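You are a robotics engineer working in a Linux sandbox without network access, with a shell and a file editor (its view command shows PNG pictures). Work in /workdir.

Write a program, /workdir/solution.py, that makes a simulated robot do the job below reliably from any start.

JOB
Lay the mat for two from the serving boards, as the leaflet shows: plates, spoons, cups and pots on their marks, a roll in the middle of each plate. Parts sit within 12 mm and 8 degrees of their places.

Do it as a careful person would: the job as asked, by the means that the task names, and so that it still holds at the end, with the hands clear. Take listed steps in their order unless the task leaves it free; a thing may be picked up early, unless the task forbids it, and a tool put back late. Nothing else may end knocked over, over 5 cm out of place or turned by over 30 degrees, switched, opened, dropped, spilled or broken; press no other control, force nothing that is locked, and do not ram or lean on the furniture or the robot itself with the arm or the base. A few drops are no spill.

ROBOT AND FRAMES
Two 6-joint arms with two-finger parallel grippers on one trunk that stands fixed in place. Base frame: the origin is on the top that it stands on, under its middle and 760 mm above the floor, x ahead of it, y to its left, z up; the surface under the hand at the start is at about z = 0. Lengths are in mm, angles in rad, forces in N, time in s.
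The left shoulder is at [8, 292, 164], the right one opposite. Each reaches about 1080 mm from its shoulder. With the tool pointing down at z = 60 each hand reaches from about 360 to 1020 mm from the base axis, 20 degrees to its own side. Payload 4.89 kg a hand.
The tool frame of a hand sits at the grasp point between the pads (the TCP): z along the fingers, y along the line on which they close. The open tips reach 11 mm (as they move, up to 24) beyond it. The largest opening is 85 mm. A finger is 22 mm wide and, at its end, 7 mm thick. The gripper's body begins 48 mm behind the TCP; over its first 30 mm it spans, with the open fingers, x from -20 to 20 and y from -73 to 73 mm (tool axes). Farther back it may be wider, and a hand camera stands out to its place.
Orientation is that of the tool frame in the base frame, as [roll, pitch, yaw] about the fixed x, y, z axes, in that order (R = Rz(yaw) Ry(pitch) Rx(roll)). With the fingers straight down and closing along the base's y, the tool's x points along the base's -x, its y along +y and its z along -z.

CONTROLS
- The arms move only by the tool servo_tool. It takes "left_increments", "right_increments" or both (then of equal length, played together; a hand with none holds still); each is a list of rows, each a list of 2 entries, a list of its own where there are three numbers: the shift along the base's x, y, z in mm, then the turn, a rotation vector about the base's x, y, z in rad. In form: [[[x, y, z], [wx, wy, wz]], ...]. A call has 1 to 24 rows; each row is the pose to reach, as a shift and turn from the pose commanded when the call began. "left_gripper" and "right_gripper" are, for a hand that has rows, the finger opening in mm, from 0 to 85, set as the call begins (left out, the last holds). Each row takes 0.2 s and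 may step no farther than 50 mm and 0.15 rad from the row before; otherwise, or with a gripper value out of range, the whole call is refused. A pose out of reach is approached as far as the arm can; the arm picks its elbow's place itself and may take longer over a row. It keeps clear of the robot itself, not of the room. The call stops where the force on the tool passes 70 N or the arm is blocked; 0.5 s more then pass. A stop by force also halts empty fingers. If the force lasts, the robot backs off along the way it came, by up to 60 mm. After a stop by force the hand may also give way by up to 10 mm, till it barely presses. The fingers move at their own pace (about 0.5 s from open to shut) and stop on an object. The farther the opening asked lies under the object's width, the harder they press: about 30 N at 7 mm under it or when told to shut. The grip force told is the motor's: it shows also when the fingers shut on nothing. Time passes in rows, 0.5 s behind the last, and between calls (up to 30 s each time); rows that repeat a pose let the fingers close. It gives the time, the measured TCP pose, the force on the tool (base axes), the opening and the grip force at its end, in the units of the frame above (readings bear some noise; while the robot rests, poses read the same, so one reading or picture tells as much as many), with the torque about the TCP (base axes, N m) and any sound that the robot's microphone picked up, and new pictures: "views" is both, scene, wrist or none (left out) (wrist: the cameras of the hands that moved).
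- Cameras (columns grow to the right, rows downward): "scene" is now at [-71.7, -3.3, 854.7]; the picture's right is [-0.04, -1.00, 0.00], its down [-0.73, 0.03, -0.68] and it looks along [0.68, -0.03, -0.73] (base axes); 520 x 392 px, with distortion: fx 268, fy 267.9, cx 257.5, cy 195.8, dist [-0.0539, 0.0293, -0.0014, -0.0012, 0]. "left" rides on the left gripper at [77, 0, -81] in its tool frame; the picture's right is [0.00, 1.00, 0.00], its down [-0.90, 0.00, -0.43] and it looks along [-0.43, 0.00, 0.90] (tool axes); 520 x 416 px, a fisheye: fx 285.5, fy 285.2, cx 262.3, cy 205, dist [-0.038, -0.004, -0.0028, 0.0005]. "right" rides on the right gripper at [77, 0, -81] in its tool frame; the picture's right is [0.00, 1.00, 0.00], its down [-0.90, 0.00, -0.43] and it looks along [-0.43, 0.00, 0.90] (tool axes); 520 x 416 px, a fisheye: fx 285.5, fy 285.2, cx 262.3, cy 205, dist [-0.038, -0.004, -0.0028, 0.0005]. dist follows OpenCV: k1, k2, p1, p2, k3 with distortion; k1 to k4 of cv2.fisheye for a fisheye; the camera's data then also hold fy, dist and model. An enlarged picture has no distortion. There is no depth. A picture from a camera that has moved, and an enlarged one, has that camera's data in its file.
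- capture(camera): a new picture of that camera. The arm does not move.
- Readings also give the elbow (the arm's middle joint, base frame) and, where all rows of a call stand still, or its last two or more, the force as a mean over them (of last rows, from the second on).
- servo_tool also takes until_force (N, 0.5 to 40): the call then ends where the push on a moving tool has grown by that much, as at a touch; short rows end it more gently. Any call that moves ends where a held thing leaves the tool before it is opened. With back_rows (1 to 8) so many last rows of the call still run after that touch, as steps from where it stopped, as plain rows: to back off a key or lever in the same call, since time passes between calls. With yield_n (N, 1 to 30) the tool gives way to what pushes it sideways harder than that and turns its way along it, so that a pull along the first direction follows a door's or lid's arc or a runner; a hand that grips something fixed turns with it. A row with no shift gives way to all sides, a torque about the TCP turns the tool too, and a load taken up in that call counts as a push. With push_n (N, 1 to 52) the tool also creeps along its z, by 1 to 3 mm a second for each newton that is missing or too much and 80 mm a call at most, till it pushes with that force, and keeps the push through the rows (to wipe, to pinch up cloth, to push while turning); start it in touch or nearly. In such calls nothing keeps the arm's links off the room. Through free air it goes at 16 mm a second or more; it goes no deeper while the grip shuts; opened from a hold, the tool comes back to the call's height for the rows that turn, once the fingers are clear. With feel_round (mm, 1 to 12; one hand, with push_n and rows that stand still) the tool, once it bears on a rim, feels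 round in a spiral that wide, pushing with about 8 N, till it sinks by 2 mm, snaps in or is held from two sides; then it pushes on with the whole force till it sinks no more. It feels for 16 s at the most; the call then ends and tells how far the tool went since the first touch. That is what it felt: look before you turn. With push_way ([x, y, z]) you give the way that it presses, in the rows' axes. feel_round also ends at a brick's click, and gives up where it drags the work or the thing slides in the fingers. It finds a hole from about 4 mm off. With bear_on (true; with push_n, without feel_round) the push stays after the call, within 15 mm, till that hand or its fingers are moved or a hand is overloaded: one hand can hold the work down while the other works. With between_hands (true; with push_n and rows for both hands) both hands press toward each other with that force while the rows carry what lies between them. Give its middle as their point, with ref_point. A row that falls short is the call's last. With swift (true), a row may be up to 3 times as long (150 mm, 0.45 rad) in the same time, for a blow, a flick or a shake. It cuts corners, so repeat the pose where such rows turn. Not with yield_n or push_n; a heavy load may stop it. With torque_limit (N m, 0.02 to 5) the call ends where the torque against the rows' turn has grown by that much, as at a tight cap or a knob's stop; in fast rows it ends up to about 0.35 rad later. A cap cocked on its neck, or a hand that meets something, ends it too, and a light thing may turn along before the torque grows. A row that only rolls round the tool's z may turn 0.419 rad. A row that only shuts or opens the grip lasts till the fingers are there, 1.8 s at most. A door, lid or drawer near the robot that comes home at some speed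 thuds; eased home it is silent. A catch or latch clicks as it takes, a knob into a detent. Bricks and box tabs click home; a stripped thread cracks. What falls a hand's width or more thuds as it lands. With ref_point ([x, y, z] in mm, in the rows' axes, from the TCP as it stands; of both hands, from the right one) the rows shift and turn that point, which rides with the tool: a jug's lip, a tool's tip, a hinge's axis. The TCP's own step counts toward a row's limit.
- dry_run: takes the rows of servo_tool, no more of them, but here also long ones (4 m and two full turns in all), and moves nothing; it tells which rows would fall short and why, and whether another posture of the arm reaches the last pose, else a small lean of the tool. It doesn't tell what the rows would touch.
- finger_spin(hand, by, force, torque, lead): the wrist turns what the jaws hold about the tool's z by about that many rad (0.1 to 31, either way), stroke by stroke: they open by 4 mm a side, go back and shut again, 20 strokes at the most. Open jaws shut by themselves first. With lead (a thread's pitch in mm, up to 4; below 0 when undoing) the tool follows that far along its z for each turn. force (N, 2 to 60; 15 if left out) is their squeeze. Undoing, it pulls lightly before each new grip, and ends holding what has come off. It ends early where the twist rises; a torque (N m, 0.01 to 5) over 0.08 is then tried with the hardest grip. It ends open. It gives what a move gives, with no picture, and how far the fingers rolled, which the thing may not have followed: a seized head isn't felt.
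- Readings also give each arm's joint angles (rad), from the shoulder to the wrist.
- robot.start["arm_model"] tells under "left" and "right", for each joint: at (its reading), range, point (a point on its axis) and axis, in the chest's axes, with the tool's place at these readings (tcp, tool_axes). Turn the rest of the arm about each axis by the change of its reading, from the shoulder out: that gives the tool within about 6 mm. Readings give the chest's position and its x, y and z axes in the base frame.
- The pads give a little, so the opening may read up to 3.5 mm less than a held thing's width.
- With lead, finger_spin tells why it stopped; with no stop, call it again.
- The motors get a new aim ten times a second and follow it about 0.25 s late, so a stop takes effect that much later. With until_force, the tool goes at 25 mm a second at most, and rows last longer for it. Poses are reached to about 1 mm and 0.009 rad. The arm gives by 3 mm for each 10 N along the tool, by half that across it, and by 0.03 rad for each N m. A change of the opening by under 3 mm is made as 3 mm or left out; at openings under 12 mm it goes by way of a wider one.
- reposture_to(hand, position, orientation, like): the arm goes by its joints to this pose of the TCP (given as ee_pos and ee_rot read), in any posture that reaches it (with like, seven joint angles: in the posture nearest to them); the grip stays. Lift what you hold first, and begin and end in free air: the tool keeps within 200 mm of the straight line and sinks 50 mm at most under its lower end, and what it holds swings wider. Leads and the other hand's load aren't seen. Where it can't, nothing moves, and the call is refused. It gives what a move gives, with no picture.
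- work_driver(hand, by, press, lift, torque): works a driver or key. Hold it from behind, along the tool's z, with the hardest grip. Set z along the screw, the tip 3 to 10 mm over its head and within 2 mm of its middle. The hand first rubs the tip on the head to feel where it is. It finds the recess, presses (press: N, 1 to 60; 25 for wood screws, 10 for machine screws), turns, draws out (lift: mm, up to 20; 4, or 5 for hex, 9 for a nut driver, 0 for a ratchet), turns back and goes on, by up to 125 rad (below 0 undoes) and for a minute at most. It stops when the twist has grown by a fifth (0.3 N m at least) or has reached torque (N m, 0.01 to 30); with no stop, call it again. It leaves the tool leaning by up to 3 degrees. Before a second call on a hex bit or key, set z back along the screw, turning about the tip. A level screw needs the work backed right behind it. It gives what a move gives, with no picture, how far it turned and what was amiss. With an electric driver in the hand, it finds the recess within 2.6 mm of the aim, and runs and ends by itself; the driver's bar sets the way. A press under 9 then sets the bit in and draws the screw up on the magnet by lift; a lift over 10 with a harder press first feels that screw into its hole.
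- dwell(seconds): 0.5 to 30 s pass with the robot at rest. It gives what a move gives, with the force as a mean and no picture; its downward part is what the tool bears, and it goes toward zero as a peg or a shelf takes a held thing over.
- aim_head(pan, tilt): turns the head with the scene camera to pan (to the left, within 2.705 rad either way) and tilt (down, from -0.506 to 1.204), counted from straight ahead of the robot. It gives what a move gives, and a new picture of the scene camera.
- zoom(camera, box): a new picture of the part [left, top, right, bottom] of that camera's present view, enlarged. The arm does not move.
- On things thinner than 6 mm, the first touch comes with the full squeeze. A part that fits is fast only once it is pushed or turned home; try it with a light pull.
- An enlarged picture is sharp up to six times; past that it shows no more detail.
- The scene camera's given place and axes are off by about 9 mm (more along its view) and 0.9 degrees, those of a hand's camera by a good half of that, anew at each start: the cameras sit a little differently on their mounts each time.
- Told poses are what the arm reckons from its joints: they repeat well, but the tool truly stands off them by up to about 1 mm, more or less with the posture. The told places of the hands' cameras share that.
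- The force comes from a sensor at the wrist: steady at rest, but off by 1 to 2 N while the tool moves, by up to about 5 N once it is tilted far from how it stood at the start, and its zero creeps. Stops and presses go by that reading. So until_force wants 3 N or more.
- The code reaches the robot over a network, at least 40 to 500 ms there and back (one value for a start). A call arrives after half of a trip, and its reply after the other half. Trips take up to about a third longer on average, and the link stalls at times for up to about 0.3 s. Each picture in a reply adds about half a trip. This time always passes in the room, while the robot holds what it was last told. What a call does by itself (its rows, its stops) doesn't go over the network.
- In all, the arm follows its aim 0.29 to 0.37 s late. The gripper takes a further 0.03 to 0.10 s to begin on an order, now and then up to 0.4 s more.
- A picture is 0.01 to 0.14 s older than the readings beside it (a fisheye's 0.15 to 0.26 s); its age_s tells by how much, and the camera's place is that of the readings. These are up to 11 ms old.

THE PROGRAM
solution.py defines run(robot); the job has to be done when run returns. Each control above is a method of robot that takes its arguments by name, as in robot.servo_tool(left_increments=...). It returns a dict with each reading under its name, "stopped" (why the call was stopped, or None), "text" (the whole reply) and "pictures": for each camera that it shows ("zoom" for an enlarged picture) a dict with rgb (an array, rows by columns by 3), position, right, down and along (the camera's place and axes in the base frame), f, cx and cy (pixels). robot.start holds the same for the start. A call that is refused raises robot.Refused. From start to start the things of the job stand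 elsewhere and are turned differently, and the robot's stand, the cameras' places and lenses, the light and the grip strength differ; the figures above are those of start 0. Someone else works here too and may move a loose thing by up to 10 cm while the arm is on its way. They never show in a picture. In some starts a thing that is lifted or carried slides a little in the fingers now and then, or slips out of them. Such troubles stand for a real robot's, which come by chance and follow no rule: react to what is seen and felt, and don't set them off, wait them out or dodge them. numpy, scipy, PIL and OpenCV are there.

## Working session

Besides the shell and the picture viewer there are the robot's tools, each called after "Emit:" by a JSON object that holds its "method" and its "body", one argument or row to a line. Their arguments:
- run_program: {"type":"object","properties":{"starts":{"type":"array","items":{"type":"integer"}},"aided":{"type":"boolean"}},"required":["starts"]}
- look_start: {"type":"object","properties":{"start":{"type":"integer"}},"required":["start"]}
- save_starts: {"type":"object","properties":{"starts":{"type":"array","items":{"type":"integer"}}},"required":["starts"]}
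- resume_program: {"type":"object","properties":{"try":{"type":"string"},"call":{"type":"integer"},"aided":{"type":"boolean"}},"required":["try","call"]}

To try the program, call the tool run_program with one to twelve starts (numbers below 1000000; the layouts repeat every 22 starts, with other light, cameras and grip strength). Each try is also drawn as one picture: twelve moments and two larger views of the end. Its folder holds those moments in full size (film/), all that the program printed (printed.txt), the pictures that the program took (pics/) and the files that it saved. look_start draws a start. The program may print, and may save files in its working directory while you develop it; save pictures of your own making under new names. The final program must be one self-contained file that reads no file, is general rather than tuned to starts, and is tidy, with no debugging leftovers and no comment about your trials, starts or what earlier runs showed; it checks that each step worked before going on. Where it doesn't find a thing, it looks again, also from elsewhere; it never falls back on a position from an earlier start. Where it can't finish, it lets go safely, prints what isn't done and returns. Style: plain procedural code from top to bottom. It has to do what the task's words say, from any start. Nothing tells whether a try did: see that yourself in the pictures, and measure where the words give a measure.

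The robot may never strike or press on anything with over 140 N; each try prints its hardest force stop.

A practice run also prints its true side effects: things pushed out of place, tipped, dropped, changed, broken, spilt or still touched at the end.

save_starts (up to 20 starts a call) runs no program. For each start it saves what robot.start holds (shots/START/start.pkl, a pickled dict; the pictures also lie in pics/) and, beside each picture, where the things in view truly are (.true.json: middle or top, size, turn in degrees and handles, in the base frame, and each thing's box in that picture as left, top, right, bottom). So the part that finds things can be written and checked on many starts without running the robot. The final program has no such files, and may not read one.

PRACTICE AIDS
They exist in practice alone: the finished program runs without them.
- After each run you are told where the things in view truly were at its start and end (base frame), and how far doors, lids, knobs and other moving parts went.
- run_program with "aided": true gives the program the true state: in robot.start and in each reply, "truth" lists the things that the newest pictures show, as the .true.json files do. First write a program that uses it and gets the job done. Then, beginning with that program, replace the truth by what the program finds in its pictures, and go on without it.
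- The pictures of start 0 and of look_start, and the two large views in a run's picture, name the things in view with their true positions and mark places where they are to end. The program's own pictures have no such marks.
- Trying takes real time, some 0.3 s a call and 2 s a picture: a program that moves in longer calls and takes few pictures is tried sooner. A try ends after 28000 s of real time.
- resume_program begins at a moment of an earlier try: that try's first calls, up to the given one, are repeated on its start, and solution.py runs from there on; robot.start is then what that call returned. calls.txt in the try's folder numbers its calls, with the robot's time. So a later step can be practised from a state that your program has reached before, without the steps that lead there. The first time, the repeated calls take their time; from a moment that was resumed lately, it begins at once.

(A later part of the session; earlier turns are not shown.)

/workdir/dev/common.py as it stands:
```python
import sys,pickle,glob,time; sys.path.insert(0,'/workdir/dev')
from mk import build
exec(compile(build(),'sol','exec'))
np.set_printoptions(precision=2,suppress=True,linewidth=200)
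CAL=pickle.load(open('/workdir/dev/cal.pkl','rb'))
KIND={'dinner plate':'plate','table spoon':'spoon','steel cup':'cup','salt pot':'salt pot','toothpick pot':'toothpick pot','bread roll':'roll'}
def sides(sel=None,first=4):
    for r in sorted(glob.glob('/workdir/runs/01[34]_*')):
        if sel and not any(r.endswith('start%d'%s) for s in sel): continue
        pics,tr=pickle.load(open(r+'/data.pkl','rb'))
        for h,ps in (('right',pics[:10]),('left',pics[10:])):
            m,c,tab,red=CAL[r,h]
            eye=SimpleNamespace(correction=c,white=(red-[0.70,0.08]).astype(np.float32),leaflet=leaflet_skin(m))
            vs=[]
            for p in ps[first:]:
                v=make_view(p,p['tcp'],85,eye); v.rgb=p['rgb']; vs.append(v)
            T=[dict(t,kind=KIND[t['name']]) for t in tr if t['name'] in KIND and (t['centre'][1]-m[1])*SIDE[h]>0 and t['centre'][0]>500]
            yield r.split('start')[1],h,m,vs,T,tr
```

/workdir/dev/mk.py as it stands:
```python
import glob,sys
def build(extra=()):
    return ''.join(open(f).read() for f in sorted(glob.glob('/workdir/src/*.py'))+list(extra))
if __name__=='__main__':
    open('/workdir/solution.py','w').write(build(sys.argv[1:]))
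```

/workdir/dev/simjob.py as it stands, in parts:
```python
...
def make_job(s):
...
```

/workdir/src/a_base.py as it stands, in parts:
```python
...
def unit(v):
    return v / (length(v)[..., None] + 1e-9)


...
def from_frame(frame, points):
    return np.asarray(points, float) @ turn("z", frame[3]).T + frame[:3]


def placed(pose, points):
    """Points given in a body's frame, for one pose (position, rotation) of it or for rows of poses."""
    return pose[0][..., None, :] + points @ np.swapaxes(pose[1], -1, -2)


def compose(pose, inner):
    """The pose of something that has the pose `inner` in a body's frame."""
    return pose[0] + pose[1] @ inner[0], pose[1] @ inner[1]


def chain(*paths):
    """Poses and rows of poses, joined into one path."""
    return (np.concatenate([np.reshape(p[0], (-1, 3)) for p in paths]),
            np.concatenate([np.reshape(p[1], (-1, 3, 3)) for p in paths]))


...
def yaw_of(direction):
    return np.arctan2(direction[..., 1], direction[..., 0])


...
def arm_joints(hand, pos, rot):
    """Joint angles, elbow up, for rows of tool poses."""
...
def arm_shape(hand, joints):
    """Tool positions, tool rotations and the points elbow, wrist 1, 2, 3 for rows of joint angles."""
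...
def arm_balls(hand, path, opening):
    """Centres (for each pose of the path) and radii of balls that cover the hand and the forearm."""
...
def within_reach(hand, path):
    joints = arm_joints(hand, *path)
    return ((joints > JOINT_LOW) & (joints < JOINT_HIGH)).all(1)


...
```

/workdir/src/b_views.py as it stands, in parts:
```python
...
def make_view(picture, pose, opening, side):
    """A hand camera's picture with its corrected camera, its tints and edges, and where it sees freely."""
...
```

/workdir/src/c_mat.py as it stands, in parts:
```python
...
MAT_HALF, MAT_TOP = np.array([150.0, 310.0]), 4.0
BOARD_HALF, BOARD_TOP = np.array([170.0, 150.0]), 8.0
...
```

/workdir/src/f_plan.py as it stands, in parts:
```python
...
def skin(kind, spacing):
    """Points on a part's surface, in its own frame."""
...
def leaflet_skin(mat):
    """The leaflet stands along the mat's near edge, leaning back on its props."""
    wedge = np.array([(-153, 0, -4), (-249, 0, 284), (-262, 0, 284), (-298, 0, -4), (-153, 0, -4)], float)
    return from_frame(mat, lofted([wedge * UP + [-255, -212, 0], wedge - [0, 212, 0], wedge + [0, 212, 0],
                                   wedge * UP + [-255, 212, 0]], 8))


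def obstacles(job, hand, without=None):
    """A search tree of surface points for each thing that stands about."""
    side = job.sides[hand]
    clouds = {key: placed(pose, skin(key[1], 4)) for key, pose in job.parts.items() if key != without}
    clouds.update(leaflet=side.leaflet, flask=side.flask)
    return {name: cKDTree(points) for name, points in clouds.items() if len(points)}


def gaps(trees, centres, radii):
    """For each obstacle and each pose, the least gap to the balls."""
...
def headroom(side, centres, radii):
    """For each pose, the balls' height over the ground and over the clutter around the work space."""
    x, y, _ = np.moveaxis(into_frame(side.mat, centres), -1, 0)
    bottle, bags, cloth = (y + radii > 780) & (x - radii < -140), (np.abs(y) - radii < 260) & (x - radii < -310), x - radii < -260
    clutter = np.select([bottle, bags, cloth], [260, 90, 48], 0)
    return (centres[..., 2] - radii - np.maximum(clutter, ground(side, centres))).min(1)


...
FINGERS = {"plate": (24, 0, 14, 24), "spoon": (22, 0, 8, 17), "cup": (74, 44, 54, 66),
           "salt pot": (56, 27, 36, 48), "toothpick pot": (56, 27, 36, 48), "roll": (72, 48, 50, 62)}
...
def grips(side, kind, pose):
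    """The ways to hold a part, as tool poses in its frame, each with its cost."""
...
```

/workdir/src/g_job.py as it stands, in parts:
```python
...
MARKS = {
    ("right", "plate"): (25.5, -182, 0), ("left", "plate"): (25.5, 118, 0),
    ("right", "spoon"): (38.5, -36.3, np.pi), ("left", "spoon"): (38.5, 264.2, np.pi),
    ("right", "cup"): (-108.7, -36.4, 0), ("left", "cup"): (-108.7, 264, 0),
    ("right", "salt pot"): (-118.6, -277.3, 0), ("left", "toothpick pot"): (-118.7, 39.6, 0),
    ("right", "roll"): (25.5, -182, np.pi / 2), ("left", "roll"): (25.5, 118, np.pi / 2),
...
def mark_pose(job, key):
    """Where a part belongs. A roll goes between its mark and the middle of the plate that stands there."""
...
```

View /workdir/runs/015_start0/film.png

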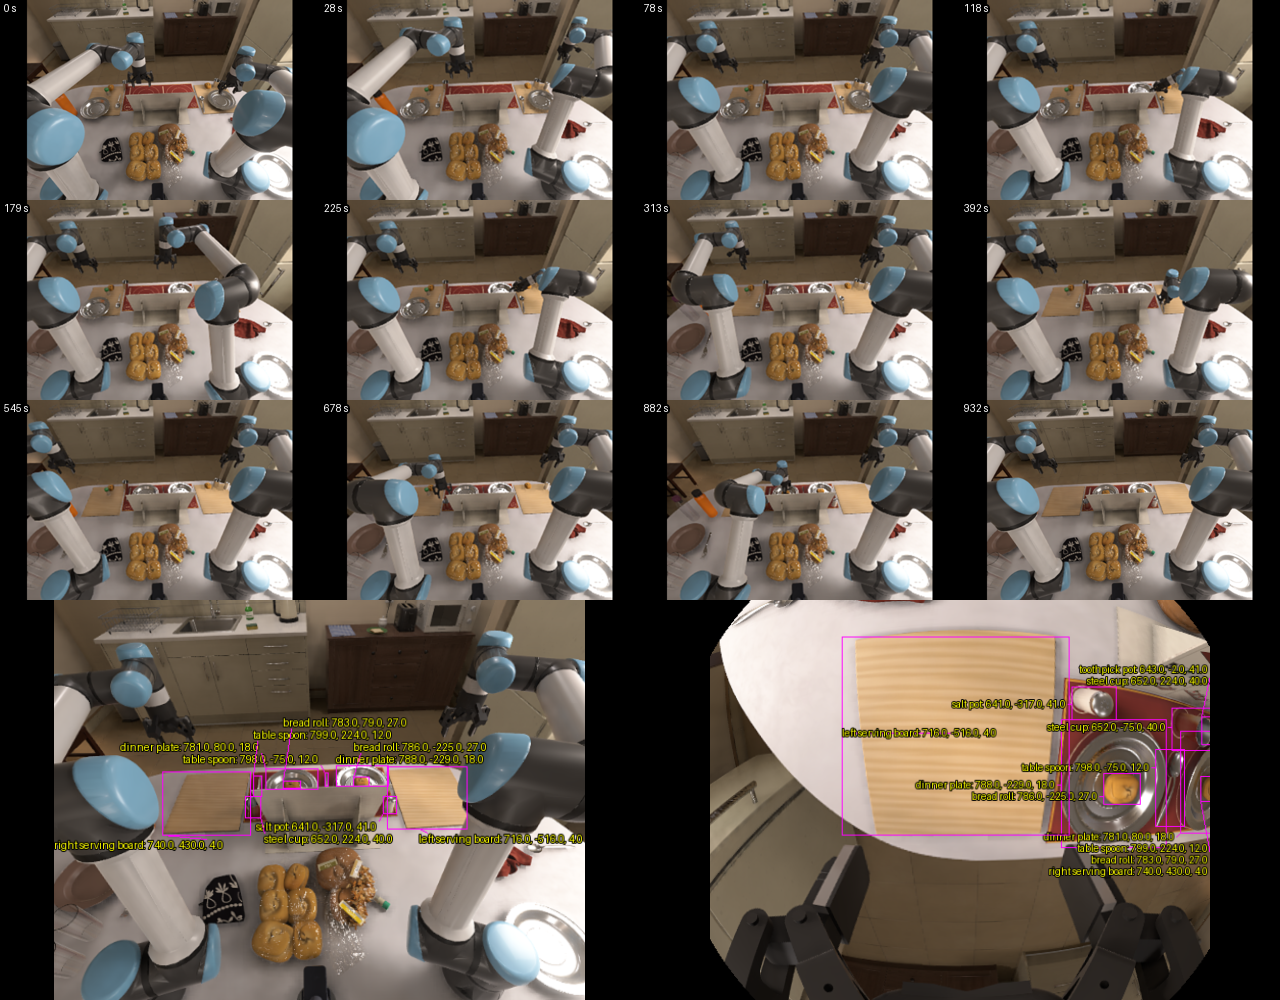

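```bash
cd /workdir && grep -v "^\[[0-9]*\]      " runs/015_start0/log.txt | cut -c1-170 | tail -52; grep -A12 "locate" runs/015_start0/log.txt | tail -14 | cut -c1-150; grep -c . v/plan.txt; grep -n "NO PLAN\|PARK\|==\|Error" v/plan.txt | cut -c1-150
```

```text
[263]     holds True 55.6 28.4 [ 0.1 -0.5  0.5] [10.  2.  1.]
[264]     holds True 55.6 28.2 [0.6 0.  0.8] [ 5.  8. -1.]
[265]     servo l 14 uf 3.5 pos [652.2 224.2  59.5] F [0.9 1.2 2.2] w 55.6 | stopped in row 14 (left hand): the force on the tool changed by as much as was asked; the com
[281]   print [760.4 -39.8   4.   -0.6] [] 0.46
[281]   locate left 0.9s clock 653.4 board [740.4 430.1   8.    0. ] flask 1488
[281] MOVE ('left', 'cup') cost 17 [653.  231.6  37.1] -> [651.7 224.1  40. ] tool [653.  231.6  53.1] [-2.4 -0.6 -9.7] [651.7 224.1  56. ] [-2.4 -0.6 -9.7] lift 28
[284]     close look True [-0.9 -1.   0.8] 0.27
[285]     servo l 16 uf 5 pos [653.3 231.9  53.1] F [ 0.8 -0.6  1.2] w 74.4 | None []
[286]     holds True 54.9 27.1 [ 0.5 -0.3  0.7] [5. 3. 0.]
[287]     holds True 54.9 26.8 [ 0.9 -0.2 -1.2] [ 3. 14. -1.]
[288]     holds True 54.9 26.5 [ 0.   0.1 -0.6] [-1.  0.  1.]
[289]     servo l 6 uf 3.5 pos [651.9 224.5  53. ] F [0.  0.  1.4] w 54.9 | stopped in row 6 (left hand): the force on the tool changed by as much as was asked; the comma
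[306]   print [760.5 -39.8   4.   -0.7] [] 0.46
[306]   locate left 0.9s clock 704.0 board [740.4 430.1   8.    0. ] flask 1116
[306] MOVE ('right', 'salt pot') cost 24 [ 816.2 -643.6   45.1] -> [ 641.2 -316.5   41. ] tool [ 816.2 -643.6   61.1] [ 1.9  1.6 -9.7] [ 641.2 -316.5   57. ] [ 1.2  2.1 -
[308]     close look True [-0.5  0.3 -0.3] 0.24
[309]     servo r 15 uf 5 pos [ 816.1 -643.2   61.3] F [ 1.5 -0.5  0.6] w 56.0 | None []
[310]     holds True 35.6 29.5 [ 1.4 -0.3  0.4] [ 1. 20.  5.]
[311]     holds True 35.6 29.6 [ 1.5 -0.2 -1.2] [ 4. 23.  4.]
[312]     holds True 35.6 29.5 [ 2.1 -0.9 -1. ] [15. 29.  9.]
[313]     servo r 6 uf 3.5 pos [ 641.  -316.7   57.6] F [ 0.9 -0.7  1. ] w 35.6 | stopped in row 6 (right hand): the force on the tool changed by as much as was asked; th
[329]   print [760.1 -39.1   4.   -0.8] [] 0.42
[329]   locate right 0.9s clock 753.1 board [ 716.3 -515.5    8.     0. ] flask 0
[329] MOVE ('left', 'toothpick pot') cost 64 [797.  410.1  44.8] -> [641.7  -0.3  41. ] tool [797.  410.1  60.8] [-2.2  1.1 -9.7] [641.7  -0.3  57. ] [-1.2  2.1 -9.7] lif
[332]     close look True [ 3.  -0.3  1.2] 0.51
[333]     servo l 15 uf 5 pos [797.  410.2  60.4] F [0.2 0.  1. ] w 56.0 | None []
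[334]     holds True 36.0 29.4 [ 0.6 -0.3  0.6] [3. 5. 2.]
[335]     holds True 36.0 29.5 [ 0.2 -0.4 -0.4] [6. 2. 0.]
[336]     holds True 36.0 29.7 [0.1 0.4 0.3] [-6. -1.  3.]
[337]     servo l 19 uf 3.5 pos [642.5  -0.9  56.7] F [-0.2 -0.3  1.8] w 36.0 | stopped in row 19 (left hand): the force on the tool changed by as much as was asked; the 
[353]   print [760.3 -39.9   4.   -0.7] [] 0.42
[353]   locate left 0.9s clock 808.7 board [740.4 430.1   8.    0. ] flask 0
[353] MOVE ('right', 'roll') cost 47 [ 844.5 -484.3   28.9] -> [ 786.3 -224.6   26.5] tool [ 844.5 -484.3   35.9] [  0.   0. -10.] [ 786.3 -224.6   33.5] [  0.   0. -10.]
[355]     close look True [-0.  -0.5 -1.3] 0.50
[356]     servo r 19 uf 5 pos [ 844.6 -484.4   35.5] F [2.  0.  0.2] w 72.4 | None []
[357]     holds True 49.1 1.2 [ 1.  -0.2  0.5] [ 3. 18.  4.]
[358]     holds True 48.8 1.5 [ 1.2  0.2 -0.7] [-1. 16.  0.]
[359]     holds True 49.1 1.8 [ 0.6  0.1 -0.9] [-1.  7.  5.]
[360]     servo r 13 uf 3.5 pos [ 786.2 -224.7   33.8] F [ 1.  -0.3  0.5] w 49.1 | stopped in row 13 (right hand): the force on the tool changed by as much as was asked; 
[376]   print [760.1 -39.    4.   -1.2] [] 0.39
[376]   locate right 0.9s clock 859.0 board [ 716.3 -515.5    8.     0. ] flask 0
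[376] MOVE ('left', 'roll') cost 44 [869.5 400.4  27.6] -> [782.9  79.3  26.5] tool [869.5 400.4  34.6] [  0.   0. -10.] [782.9  79.3  33.5] [  0.   0. -10.] lift 70
[378]     close look True [ 0.1 -0.5 -0.2] 0.45
[379]     servo l 19 uf 5 pos [869.4 400.6  34.4] F [-0.3  0.2  0.9] w 72.4 | None []
[380]     holds True 48.8 2.3 [-0.3 -0.3  2.2] [7. 0. 3.]
[381]     holds True 48.8 1.8 [ 0.   0.6 -0.3] [-8.  0.  1.]
[382]     holds True 48.8 2.0 [0.3 0.8 0.4] [-11.   4.   1.]
[383]     servo l 12 uf 3.5 pos [783.   79.8  33. ] F [-0.7  0.3  1.2] w 48.8 | None []
[399]   print [760.3 -39.9   4.   -0.9] [] 0.41
[399]   locate left 0.9s clock 909.7 board [740.4 430.1   8.    0. ] flask 0
[413]   print [760.3 -39.2   4.   -1.2] [] 0.39
[413]   locate right 0.9s clock 932.2 board [ 716.3 -515.5    8.     0. ] flask 0
--
[399]   locate left 0.9s clock 909.7 board [740.4 430.1   8.    0. ] flask 0
[399]      plate         [780.1  80.3  17.5] yaw -45.0 tilt 0 sc 0.57 ON err [-0.9  0.3 -0.5] yaw 0.0 tilt 0
[399]      spoon         [798.8 224.5  12. ] yaw -179.5 tilt 0 sc 0.45 ON err [-0.2  0.5 -0. ] yaw 0.5 tilt 0
[399]      cup           [650.2 225.   37.3] yaw -168.2 tilt 0 sc 0.35 ON err [-1.8  1.  -2.7] yaw 0.0 tilt 0
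[399]      toothpick pot [643.4  -0.9  39.8] yaw 121.8 tilt 0 sc 0.39 ON err [ 0.4  1.1 -1.2] yaw 0.0 tilt 0
[399]      roll          [783.   79.4  26. ] yaw 91.7 tilt 0 sc 0.47 ON err [ 0.   0.4 -1. ] yaw 0.7 tilt 0
[413]   print [760.3 -39.2   4.   -1.2] [] 0.39
[413]   locate right 0.9s clock 932.2 board [ 716.3 -515.5    8.     0. ] flask 0
[413]      plate         [ 787.3 -228.    17.5] yaw 89.9 tilt 0 sc 0.52 ON err [-0.7  1.  -0.5] yaw 0.0 tilt 0
[413]      spoon         [798.3 -74.4   9.4] yaw 179.3 tilt 0 sc 0.45 ON err [ 0.3  0.6 -2.6] yaw -0.7 tilt 0
[413]      cup           [650.5 -72.9  36.5] yaw 151.6 tilt 0 sc 0.41 ON err [-1.5  2.1 -3.5] yaw 0.0 tilt 0
[413]      salt pot      [ 640.2 -314.1   36.2] yaw 55.0 tilt 0 sc 0.32 ON err [-0.8  2.9 -4.8] yaw 0.0 tilt 0
[413]      roll          [ 785.5 -225.    27.3] yaw 89.0 tilt 0 sc 0.57 ON err [-0.5 -0.   0.3] yaw -1.0 tilt 0
256
1:== start 0 10
12:== start 2 10
13:  right spoon         PARK cost 86 [ 688. -343.   11.] -> [ 795. -511.   16.] z [ 0.  0. -1.] [ 0.  0. -1.] lift 136 1.1s
24:== start 5 10
25:  right cup           PARK cost 80 [ 829. -376.   44.] -> [ 795. -480.   42.] z [ 0.  0. -1.] [ 0.  0. -1.] lift 70 1.5s
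36:== start 6 10
37:  right cup           PARK cost 93 [ 877. -349.   43.] -> [ 831. -612.   42.] z [ 0.  0. -1.] [ 0.  0. -1.] lift 100 1.5s
48:== start 7 10
49:  right spoon         PARK cost 70 [ 724. -324.   14.] -> [754. -74.  12.] z [ 0.  0. -1.] [ 0.  0. -1.] lift 25 0.9s
60:== start 8 10
71:== start 9 10
72:  right spoon         PARK cost 71 [ 704. -354.   14.] -> [ 795. -564.   16.] z [ 0.  0. -1.] [ 0.  0. -1.] lift 48 1.1s
83:== start 10 10
84:  right spoon         PARK cost 51 [ 761. -380.   14.] -> [ 663. -444.   16.] z [ 0.  0. -1.] [ 0.  0. -1.] lift 28 1.1s
90:  left  cup           PARK cost 100 [582. 225.  25.] -> [630. 340.  35.] z [ 0.   -0.26 -0.97] [-0.18 -0.18 -0.97] lift 35 2.4s
96:== start 11 10
98:  left  spoon         PARK cost 94 [702. 142.  14.] -> [846. 348.  16.] z [ 0.  0. -1.] [ 0.  0. -1.] lift 102 1.3s
101:  left  toothpick pot PARK cost 30 [801. 182.  45.] -> [738. 240.  44.] z [ 0.  0. -1.] [ 0.  0. -1.] lift 25 1.1s
109:== start 12 10
110:  right cup           PARK cost 66 [ 874. -349.   43.] -> [ 855. -564.   42.] z [ 0.  0. -1.] [ 0.  0. -1.] lift 100 1.3s
112:  left  spoon         PARK cost 82 [692. 246.  14.] -> [834. 400.  16.] z [ 0.  0. -1.] [ 0.  0. -1.] lift 72 1.2s
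122:== start 13 10
133:== start 14 10
134:  right cup           PARK cost 49 [ 842. -343.   42.] -> [ 855. -552.   42.] z [ 0.  0. -1.] [ 0.  0. -1.] lift 70 1.7s
145:== start 15 10
146:  right cup           PARK cost 82 [ 876. -403.   43.] -> [658. -76.  38.] z [-0.17  0.17 -0.97] [-0.24  0.06 -0.97] lift 25 1.3s
157:== start 16 10
158:  right spoon         PARK cost 70 [ 753. -367.   13.] -> [754. -74.  12.] z [ 0.  0. -1.] [ 0.  0. -1.] lift 25 1.1s
169:== start 17 10
170:  right cup           PARK cost 73 [ 879. -352.   43.] -> [ 831. -612.   42.] z [ 0.  0. -1.] [ 0.  0. -1.] lift 130 1.6s
174:  left  spoon         PARK cost 15 [660. 267.  10.] -> [666. 316.  16.] z [ 0.  0. -1.] [ 0.  0. -1.] lift 32 0.7s
175:  left  spoon         PARK cost 14 [666. 316.  16.] -> [690. 340.  16.] z [ 0.  0. -1.] [ 0.  0. -1.] lift 25 0.7s
176:  left  spoon         PARK cost 14 [690. 340.  16.] -> [666. 316.  16.] z [ 0.  0. -1.] [ 0.  0. -1.] lift 25 0.7s
177:  left  spoon         PARK cost 14 [666. 316.  16.] -> [690. 340.  16.] z [ 0.  0. -1.] [ 0.  0. -1.] lift 25 0.7s
178:  left  spoon         PARK cost 14 [690. 340.  16.] -> [666. 316.  16.] z [ 0.  0. -1.] [ 0.  0. -1.] lift 25 0.7s
179:  left  spoon         PARK cost 14 [666. 316.  16.] -> [690. 340.  16.] z [ 0.  0. -1.] [ 0.  0. -1.] lift 25 0.7s
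180:  left  spoon         PARK cost 14 [690. 340.  16.] -> [666. 316.  16.] z [ 0.  0. -1.] [ 0.  0. -1.] lift 25 0.7s
184:  NO PLAN ('left', 'toothpick pot')
187:== start 18 10
188:  right cup           PARK cost 81 [ 874. -349.   43.] -> [658. -26.  38.] z [-0.17  0.17 -0.97] [-0.24  0.06 -0.97] lift 25 1.4s
199:== start 19 10
210:== start 20 10
214:  left  cup           PARK cost 22 [836. 392.  44.] -> [870. 498.  42.] z [ 0.  0. -1.] [ 0.  0. -1.] lift 25 0.9s
221:  NO PLAN ('left', 'roll')
222:== start 21 10
223:  right spoon         PARK cost 67 [ 736. -327.   14.] -> [754. -74.  12.] z [ 0.  0. -1.] [ 0.  0. -1.] lift 25 0.9s
224:  right cup           PARK cost 29 [ 852. -362.   44.] -> [ 603. -408.   42.] z [ 0.  0. -1.] [ 0.  0. -1.] lift 25 1.2s
235:== start 22 10
246:== start 26 10
```

```bash
cd /workdir && sed -n '169,186p;210,221p' v/plan.txt | cut -c1-170; cat > dev/draw.py <<'E'
def draw(job,name,extra=()):
    im=np.full((560,1700,3),255,np.uint8); y0=job.sides['left'].mat[1]
    P=lambda p:(int(850-(p[1]-y0)),int(980-p[0]))
    for h,sd in job.sides.items():
        for fr,half in ((sd.mat,MAT_HALF),(sd.board,BOARD_HALF)):
            c=from_frame(fr,[(a*half[0],b*half[1],0) for a,b in((1,1),(1,-1),(-1,-1),(-1,1))])
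            cv2.polylines(im,[np.array([P(p) for p in c])],True,(0,140,200))
        for p in np.r_[sd.leaflet[::5],sd.flask[::5]]: cv2.circle(im,P(p),0,(150,150,150))
    for k in MARKS:
        for p in placed(mark_pose(job,k),skin(k[1],7)): cv2.circle(im,P(p),0,(200,200,255))
    for k,pose in job.parts.items():
        for p in placed(pose,skin(k[1],4)): cv2.circle(im,P(p),0,(200,0,0))
    for pts in extra:
        for p in pts: cv2.circle(im,P(p),2,(0,160,0))
    cv2.imwrite(name,im); return im
E
cat > dev/t_v.py <<'E'
exec(open('/workdir/dev/simjob.py').read()); exec(open('/workdir/dev/draw.py').read())
cv2.imwrite('v/a.png',np.vstack([draw(make_job(s),'v/a.png') for s in (17,20)]))
E
python dev/t_v.py
```

```text
== start 17 10
  right cup           PARK cost 73 [ 879. -352.   43.] -> [ 831. -612.   42.] z [ 0.  0. -1.] [ 0.  0. -1.] lift 130 1.6s
  right plate          cost 48 [ 675. -543.   22.] -> [ 786. -222.   18.] z [ 0.2   0.74 -0.64] [ 0.    0.76 -0.64] lift 125 0.4s
  left  plate          cost 88 [690. 463.  22.] -> [786.  78.  18.] z [-0.38  0.66 -0.64] [ 0.54 -0.54 -0.64] lift 200 0.6s
  right spoon          cost 66 [ 667. -387.   16.] -> [798. -76.  12.] z [ 0.  0. -1.] [ 0.  0. -1.] lift 70 0.3s
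  left  spoon         PARK cost 15 [660. 267.  10.] -> [666. 316.  16.] z [ 0.  0. -1.] [ 0.  0. -1.] lift 32 0.7s
  left  spoon         PARK cost 14 [666. 316.  16.] -> [690. 340.  16.] z [ 0.  0. -1.] [ 0.  0. -1.] lift 25 0.7s
  left  spoon         PARK cost 14 [690. 340.  16.] -> [666. 316.  16.] z [ 0.  0. -1.] [ 0.  0. -1.] lift 25 0.7s
  left  spoon         PARK cost 14 [666. 316.  16.] -> [690. 340.  16.] z [ 0.  0. -1.] [ 0.  0. -1.] lift 25 0.7s
  left  spoon         PARK cost 14 [690. 340.  16.] -> [666. 316.  16.] z [ 0.  0. -1.] [ 0.  0. -1.] lift 25 0.7s
  left  spoon         PARK cost 14 [666. 316.  16.] -> [690. 340.  16.] z [ 0.  0. -1.] [ 0.  0. -1.] lift 25 0.7s
  left  spoon         PARK cost 14 [690. 340.  16.] -> [666. 316.  16.] z [ 0.  0. -1.] [ 0.  0. -1.] lift 25 0.7s
  right cup            cost 40 [ 831. -612.   42.] -> [651. -76.  40.] z [ 0.06  0.24 -0.97] [-0.21  0.12 -0.97] lift 70 0.9s
  left  cup            cost 28 [907. 323.  44.] -> [651. 224.  40.] z [ 0.06 -0.24 -0.97] [-0.   -0.25 -0.97] lift 45 0.4s
  right salt pot       cost 38 [ 892. -557.   45.] -> [ 641. -317.   41.] z [ 0.    0.25 -0.97] [-0.06  0.24 -0.97] lift 100 0.6s
  NO PLAN ('left', 'toothpick pot')
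  right roll           cost 47 [ 855. -480.   28.] -> [ 786. -222.   26.] z [ 0.  0. -1.] [ 0.  0. -1.] lift 70 0.7s
  left  roll           cost 44 [870. 400.  28.] -> [786.  78.  26.] z [ 0.  0. -1.] [ 0.  0. -1.] lift 70 0.5s
== start 20 10
  right plate          cost 94 [ 675. -493.   22.] -> [ 786. -175.   18.] z [ 0.54  0.54 -0.64] [ 0.54  0.54 -0.64] lift 200 0.5s
  left  plate          cost 91 [589. 510.  22.] -> [786. 125.  18.] z [-0.38  0.66 -0.64] [ 0.54 -0.54 -0.64] lift 235 0.8s
  right spoon          cost 52 [ 705. -335.   16.] -> [798. -29.  12.] z [ 0.  0. -1.] [ 0.  0. -1.] lift 70 0.3s
  left  cup           PARK cost 22 [836. 392.  44.] -> [870. 498.  42.] z [ 0.  0. -1.] [ 0.  0. -1.] lift 25 0.9s
  left  spoon          cost 43 [768. 411.  16.] -> [798. 271.  12.] z [ 0.  0. -1.] [ 0.  0. -1.] lift 45 0.2s
  right cup            cost 36 [ 855. -345.   44.] -> [651. -29.  40.] z [-0.12  0.21 -0.97] [-0.21  0.12 -0.97] lift 70 0.7s
  left  cup            cost 27 [870. 498.  42.] -> [651. 271.  40.] z [-0.   -0.25 -0.97] [-0.06 -0.24 -0.97] lift 45 0.4s
  right salt pot       cost 29 [ 873. -418.   45.] -> [ 641. -270.   41.] z [ 0.  0. -1.] [ 0.  0. -1.] lift 70 0.4s
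  left  toothpick pot  cost 64 [907. 601.  45.] -> [641.  47.  41.] z [-0.12  0.46 -0.88] [-0.12  0.46 -0.88] lift 100 0.9s
  right roll           cost 46 [ 860. -582.   28.] -> [ 786. -175.   26.] z [ 0.  0. -1.] [ 0.  0. -1.] lift 70 0.3s
  NO PLAN ('left', 'roll')
```

View /workdir/v/a.png

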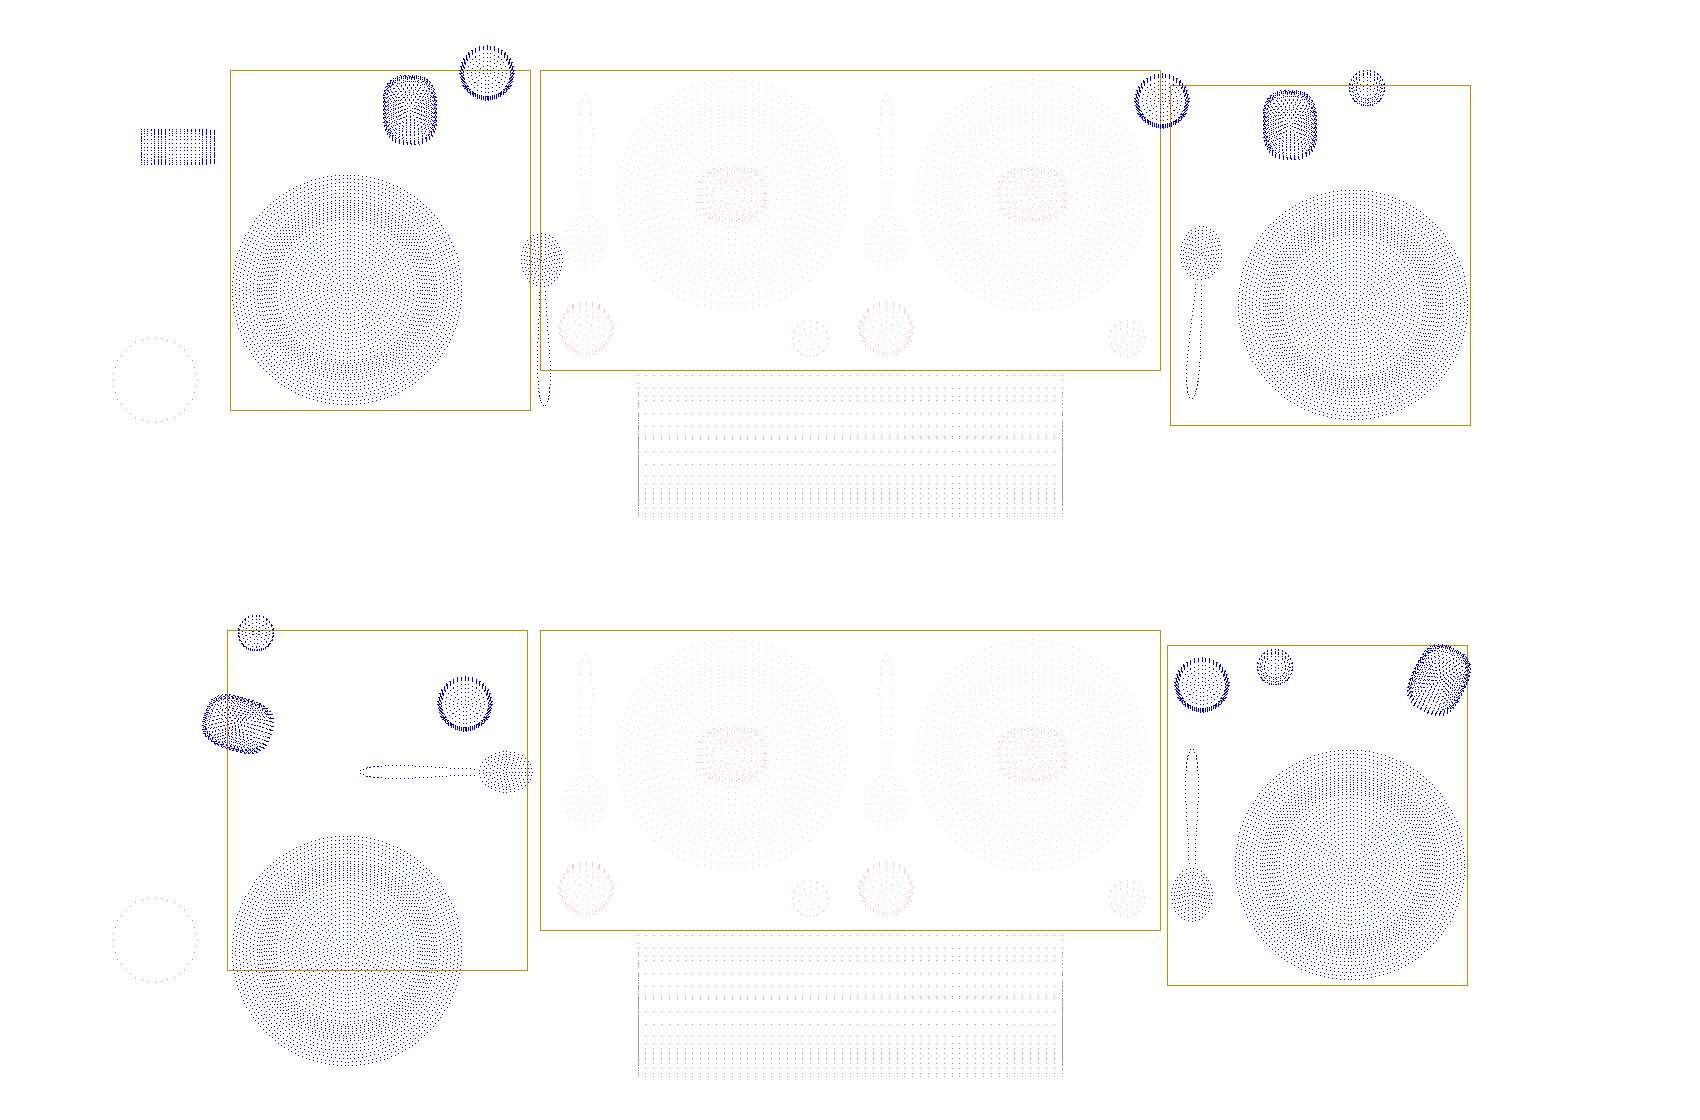

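```bash
cd /workdir && cat > dev/t_v.py <<'E'
exec(open('/workdir/dev/simjob.py').read())
for s,key in ((20,('left','roll')),(17,('left','toothpick pot'))):
    job=make_job(s); hand,kind=key
    for k in MARKS:
        if k!=key and k[1]!='roll': job.parts[k]=mark_pose(job,k)
    trees=obstacles(job,hand,key); print(list(trees),job.parts[key][0],yaw_of(job.parts[key][1][:,0]))
    for grip,c in grips(job.sides[hand],kind,job.parts[key]):
        tool=compose(chain(job.parts[key]),grip); cen,rad=arm_balls(hand,tool,FINGERS[kind][0])
        print(tool[0][0],tool[1][0,:,2],within_reach(hand,tool),arm_joints(hand,*tool)[0],headroom(job.sides[hand],cen,rad),gaps(trees,cen,rad)[-1], arm_shape(hand,arm_joints(hand,*tool))[2][0,:2].round().tolist())
import pickle
st=pickle.load(open('shots/0/start.pkl','rb'))
for j in st['arm_model']['left']['joints'] if 'joints' in st['arm_model']['left'] else st['arm_model']['left'].items(): print(j)
E
python dev/t_v.py
```

```text
[('right', 'plate'), ('right', 'spoon'), ('right', 'cup'), ('right', 'roll'), ('right', 'salt pot'), ('left', 'plate'), ('left', 'spoon'), ('left', 'cup'), ('left', 'toothpick pot'), 'leaflet', 'flask'] [816. 619.  28.] -1.9024088846738192
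[816. 619.  35.] [ 0.1   0.28 -0.96] [ True] [-0.36  0.8   1.34  2.34  1.8  -2.28] [9.61] [-37.69] [[346.0, 527.0, 460.0], [654.0, 642.0, 247.0]]
[816. 619.  35.] [ 0.1   0.28 -0.96] [ True] [-0.36  0.8   1.34  2.34  1.8   0.86] [9.61] [-37.69] [[346.0, 527.0, 460.0], [654.0, 642.0, 247.0]]
[816. 619.  35.] [ 0.  0. -1.] [ True] [-0.43  0.84  1.18  2.02  1.57 -2.33] [11.15] [-22.22] [[348.0, 552.0, 447.0], [669.0, 699.0, 277.0]]
[816. 619.  35.] [ 0.  0. -1.] [ True] [-0.43  0.84  1.18  2.02  1.57  0.81] [11.15] [-22.22] [[348.0, 552.0, 447.0], [669.0, 699.0, 277.0]]
[816. 619.  35.] [-0.1  -0.28 -0.96] [ True] [-0.49  0.94  0.95  1.67  1.37 -2.42] [-8.59] [0.32] [[363.0, 583.0, 414.0], [690.0, 759.0, 288.0]]
[816. 619.  35.] [-0.1  -0.28 -0.96] [ True] [-0.49  0.94  0.95  1.67  1.37  0.72] [-8.59] [0.32] [[363.0, 583.0, 414.0], [690.0, 759.0, 288.0]]
[('right', 'plate'), ('right', 'spoon'), ('right', 'cup'), ('right', 'roll'), ('right', 'salt pot'), ('left', 'plate'), ('left', 'spoon'), ('left', 'cup'), ('left', 'roll'), 'leaflet', 'flask'] [833. 632.  18.] 1.5707963267948963
[833.   645.11  25.11] [-0.   -0.71 -0.71] [ True] [-0.63  1.16  0.63  1.26  0.96  0.77] [-65.09] [40.58] [[375.0, 649.0, 334.0], [684.0, 874.0, 247.0]]
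[833.   645.11  25.11] [-0.   -0.71 -0.71] [ True] [-0.63  1.16  0.63  1.26  0.96 -2.37] [-65.09] [40.58] [[375.0, 649.0, 334.0], [684.0, 874.0, 247.0]]
[833.   643.84  26.33] [-0.   -0.57 -0.82] [ True] [-0.6   1.07  0.78  1.47  1.08  0.88] [-50.84] [33.09] [[369.0, 629.0, 368.0], [681.0, 841.0, 261.0]]
[833.   643.84  26.33] [-0.   -0.57 -0.82] [ True] [-0.6   1.07  0.78  1.47  1.08 -2.26] [-50.84] [33.09] [[369.0, 629.0, 368.0], [681.0, 841.0, 261.0]]
[833.   642.18  26.96] [-0.   -0.42 -0.91] [ True] [-0.56  1.    0.89  1.65  1.2   0.97] [-41.74] [23.03] [[364.0, 610.0, 393.0], [680.0, 807.0, 270.0]]
[833.   642.18  26.96] [-0.   -0.42 -0.91] [ True] [-0.56  1.    0.89  1.65  1.2  -2.17] [-41.74] [23.03] [[364.0, 610.0, 393.0], [680.0, 807.0, 270.0]]
[833.   638.    25.81] [ 0.  0. -1.] [ True] [-0.44  0.9   1.09  1.99  1.57  1.13] [-25.07] [-13.63] [[362.0, 563.0, 427.0], [685.0, 716.0, 268.0]]
[833.   638.    25.81] [ 0.  0. -1.] [ True] [-0.44  0.9   1.09  1.99  1.57 -2.01] [-25.07] [-13.63] [[362.0, 563.0, 427.0], [685.0, 716.0, 268.0]]
[833.   635.6   26.97] [ 0.    0.26 -0.97] [ True] [-0.37  0.89  1.16  2.15  1.81  1.19] [5.63] [-30.6] [[368.0, 538.0, 433.0], [692.0, 662.0, 251.0]]
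[833.   635.6   26.97] [ 0.    0.26 -0.97] [ True] [-0.37  0.89  1.16  2.15  1.81 -1.95] [5.63] [-30.6] [[368.0, 538.0, 433.0], [692.0, 662.0, 251.0]]
[833.   632.96  26.73] [ 0.    0.5  -0.87] [ True] [-0.29  0.91  1.22  2.29  2.07  1.24] [5.31] [-20.46] [[381.0, 516.0, 426.0], [700.0, 612.0, 220.0]]
[833.   632.96  26.73] [ 0.    0.5  -0.87] [ True] [-0.29  0.91  1.22  2.29  2.07 -1.9 ] [5.31] [-20.46] [[381.0, 516.0, 426.0], [700.0, 612.0, 220.0]]
('at', [0.38642, 0.233, 0.0, 1.39225, 1.6256, 1.57097, 0.38554])
('range', [[-2.96706, 2.96706], [-1.65806, 1.95477], [0.0, 0.0], [0.03491, 2.86234], [-1.15192, 4.76475], [-2.96706, 2.96706], [-3.05433, 3.05433]])
('point', [[60.0, 420.0, 0.0], [8.0, 292.2, 0.0], [8.0, 292.2, 0.0], [148.2, 376.5, 413.6], [510.8, 229.0, 392.2], [462.9, 111.4, 392.2], [555.6, 73.7, 292.3]])
('axis', [[0.0, 0.0, -1.0], [0.3769, 0.9263, 0.0], [0.0, 0.0, 0.0], [0.3769, 0.9263, 0.0], [-0.3769, -0.9263, 0.0], [0.9263, -0.3769, 0.0004], [-0.0004, -0.0001, 1.0]])
('slides', [False, False, False, False, False, False, False])
('tcp', [555.6, 73.7, 150.2])
('tool_axes', [[-1.0, 0.0008, -0.0004], [0.0008, 1.0, 0.0001], [0.0004, 0.0001, -1.0]])
```

```bash
cd /workdir && ls runs/015_start0/pics | head -30; cat runs/015_start0/pics/$(ls runs/015_start0/pics | grep json | sed -n 5p); head -30 runs/015_start0/calls.txt | cut -c1-150
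```

```text
000_left.json
000_left.png
000_right.json
000_right.png
000_scene.json
000_scene.png
005_right.json
005_right.png
007_zoom.json
007_zoom.png
010_zoom.json
010_zoom.png
012_zoom.json
012_zoom.png
015_zoom.json
015_zoom.png
017_zoom.json
017_zoom.png
020_zoom.json
020_zoom.png
022_zoom.json
022_zoom.png
025_zoom.json
025_zoom.png
028_left.json
028_left.png
030_zoom.json
030_zoom.png
033_zoom.json
033_zoom.png
{"position": [717.9, -223.1, 385.2], "right": [0.9845, 0.1754, -0.0008], "down": [0.1584, -0.8867, 0.4344], "along": [0.0755, -0.4277, -0.9007], "f": 398.6, "cx": 260.5, "cy": 354.5, "age_s": 0.204}1 2.1 s servo_tool
2 3.9 s servo_tool
3 7.1 s servo_tool
4 7.3 s capture
5 11.2 s servo_tool
6 11.4 s zoom
7 15.0 s servo_tool
8 15.2 s zoom
9 17.9 s servo_tool
10 18.1 s zoom
11 21.7 s servo_tool
12 21.9 s zoom
13 24.8 s servo_tool
14 24.9 s zoom
15 27.6 s servo_tool
16 27.7 s zoom
17 31.4 s servo_tool
18 31.5 s zoom
19 33.8 s servo_tool
20 34.0 s zoom
21 51.1 s servo_tool
22 51.2 s capture
23 55.2 s servo_tool
24 55.3 s zoom
25 59.0 s servo_tool
26 59.1 s zoom
27 61.8 s servo_tool
28 62.0 s zoom
29 65.6 s servo_tool
30 65.8 s zoom
```

```bash
cd /workdir && cat > dev/runviews.py <<'E'
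import json,os
def load_view(run,n,side,opening=85):
    f=glob.glob('%s/pics/%03d_*.json'%(run,n))[0]
    p=json.load(open(f)); p['rgb']=cv2.imread(f[:-4]+'png')[...,::-1].copy()
    y=np.array(p['right']); d=np.array(p['down']); a=np.array(p['along'])
    x=unit(-0.9*d-0.43*a); z=np.cross(x,y); R=np.stack([x,y,z],1)
    pos=np.array(p['position'])-R@[77,0,-81]
    v=make_view(p,(pos,R),opening,side); v.rgb=p['rgb']; v.pose=(pos,R); return v
def pic_numbers(run):
    return sorted({int(os.path.basename(f).split('_')[0]) for f in glob.glob(run+'/pics/*.json')})
E
cat > dev/t_v.py <<'E'
exec(open('/workdir/dev/common.py').read()); exec(open('/workdir/dev/runviews.py').read())
run='runs/015_start0'; N=pic_numbers(run)
m=np.array([760.4,-39.9,4,0]); side=SimpleNamespace(correction=np.array([-6.1,-0.2,4.6,15.4,4.4,-5.5]),white=np.zeros(2,np.float32),leaflet=leaflet_skin(m))
print(N[:30])
ns=[n for n in N if n>25][2:9]
vs=[load_view(run,n,side) for n in ns]
ims=[cv2.resize(v.rgb,(400,372)) for v in vs]; ims.append(ims[0]*0)
cv2.imwrite('v/a.png',np.vstack([np.hstack(ims[:4]),np.hstack(ims[4:])])[...,::-1])
E
python dev/t_v.py
```

```text
[0, 5, 7, 10, 12, 15, 17, 20, 22, 25, 28, 30, 33, 35, 38, 40, 43, 45, 48, 51, 64, 66, 69, 71, 73, 76, 78, 80, 91, 94]
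```

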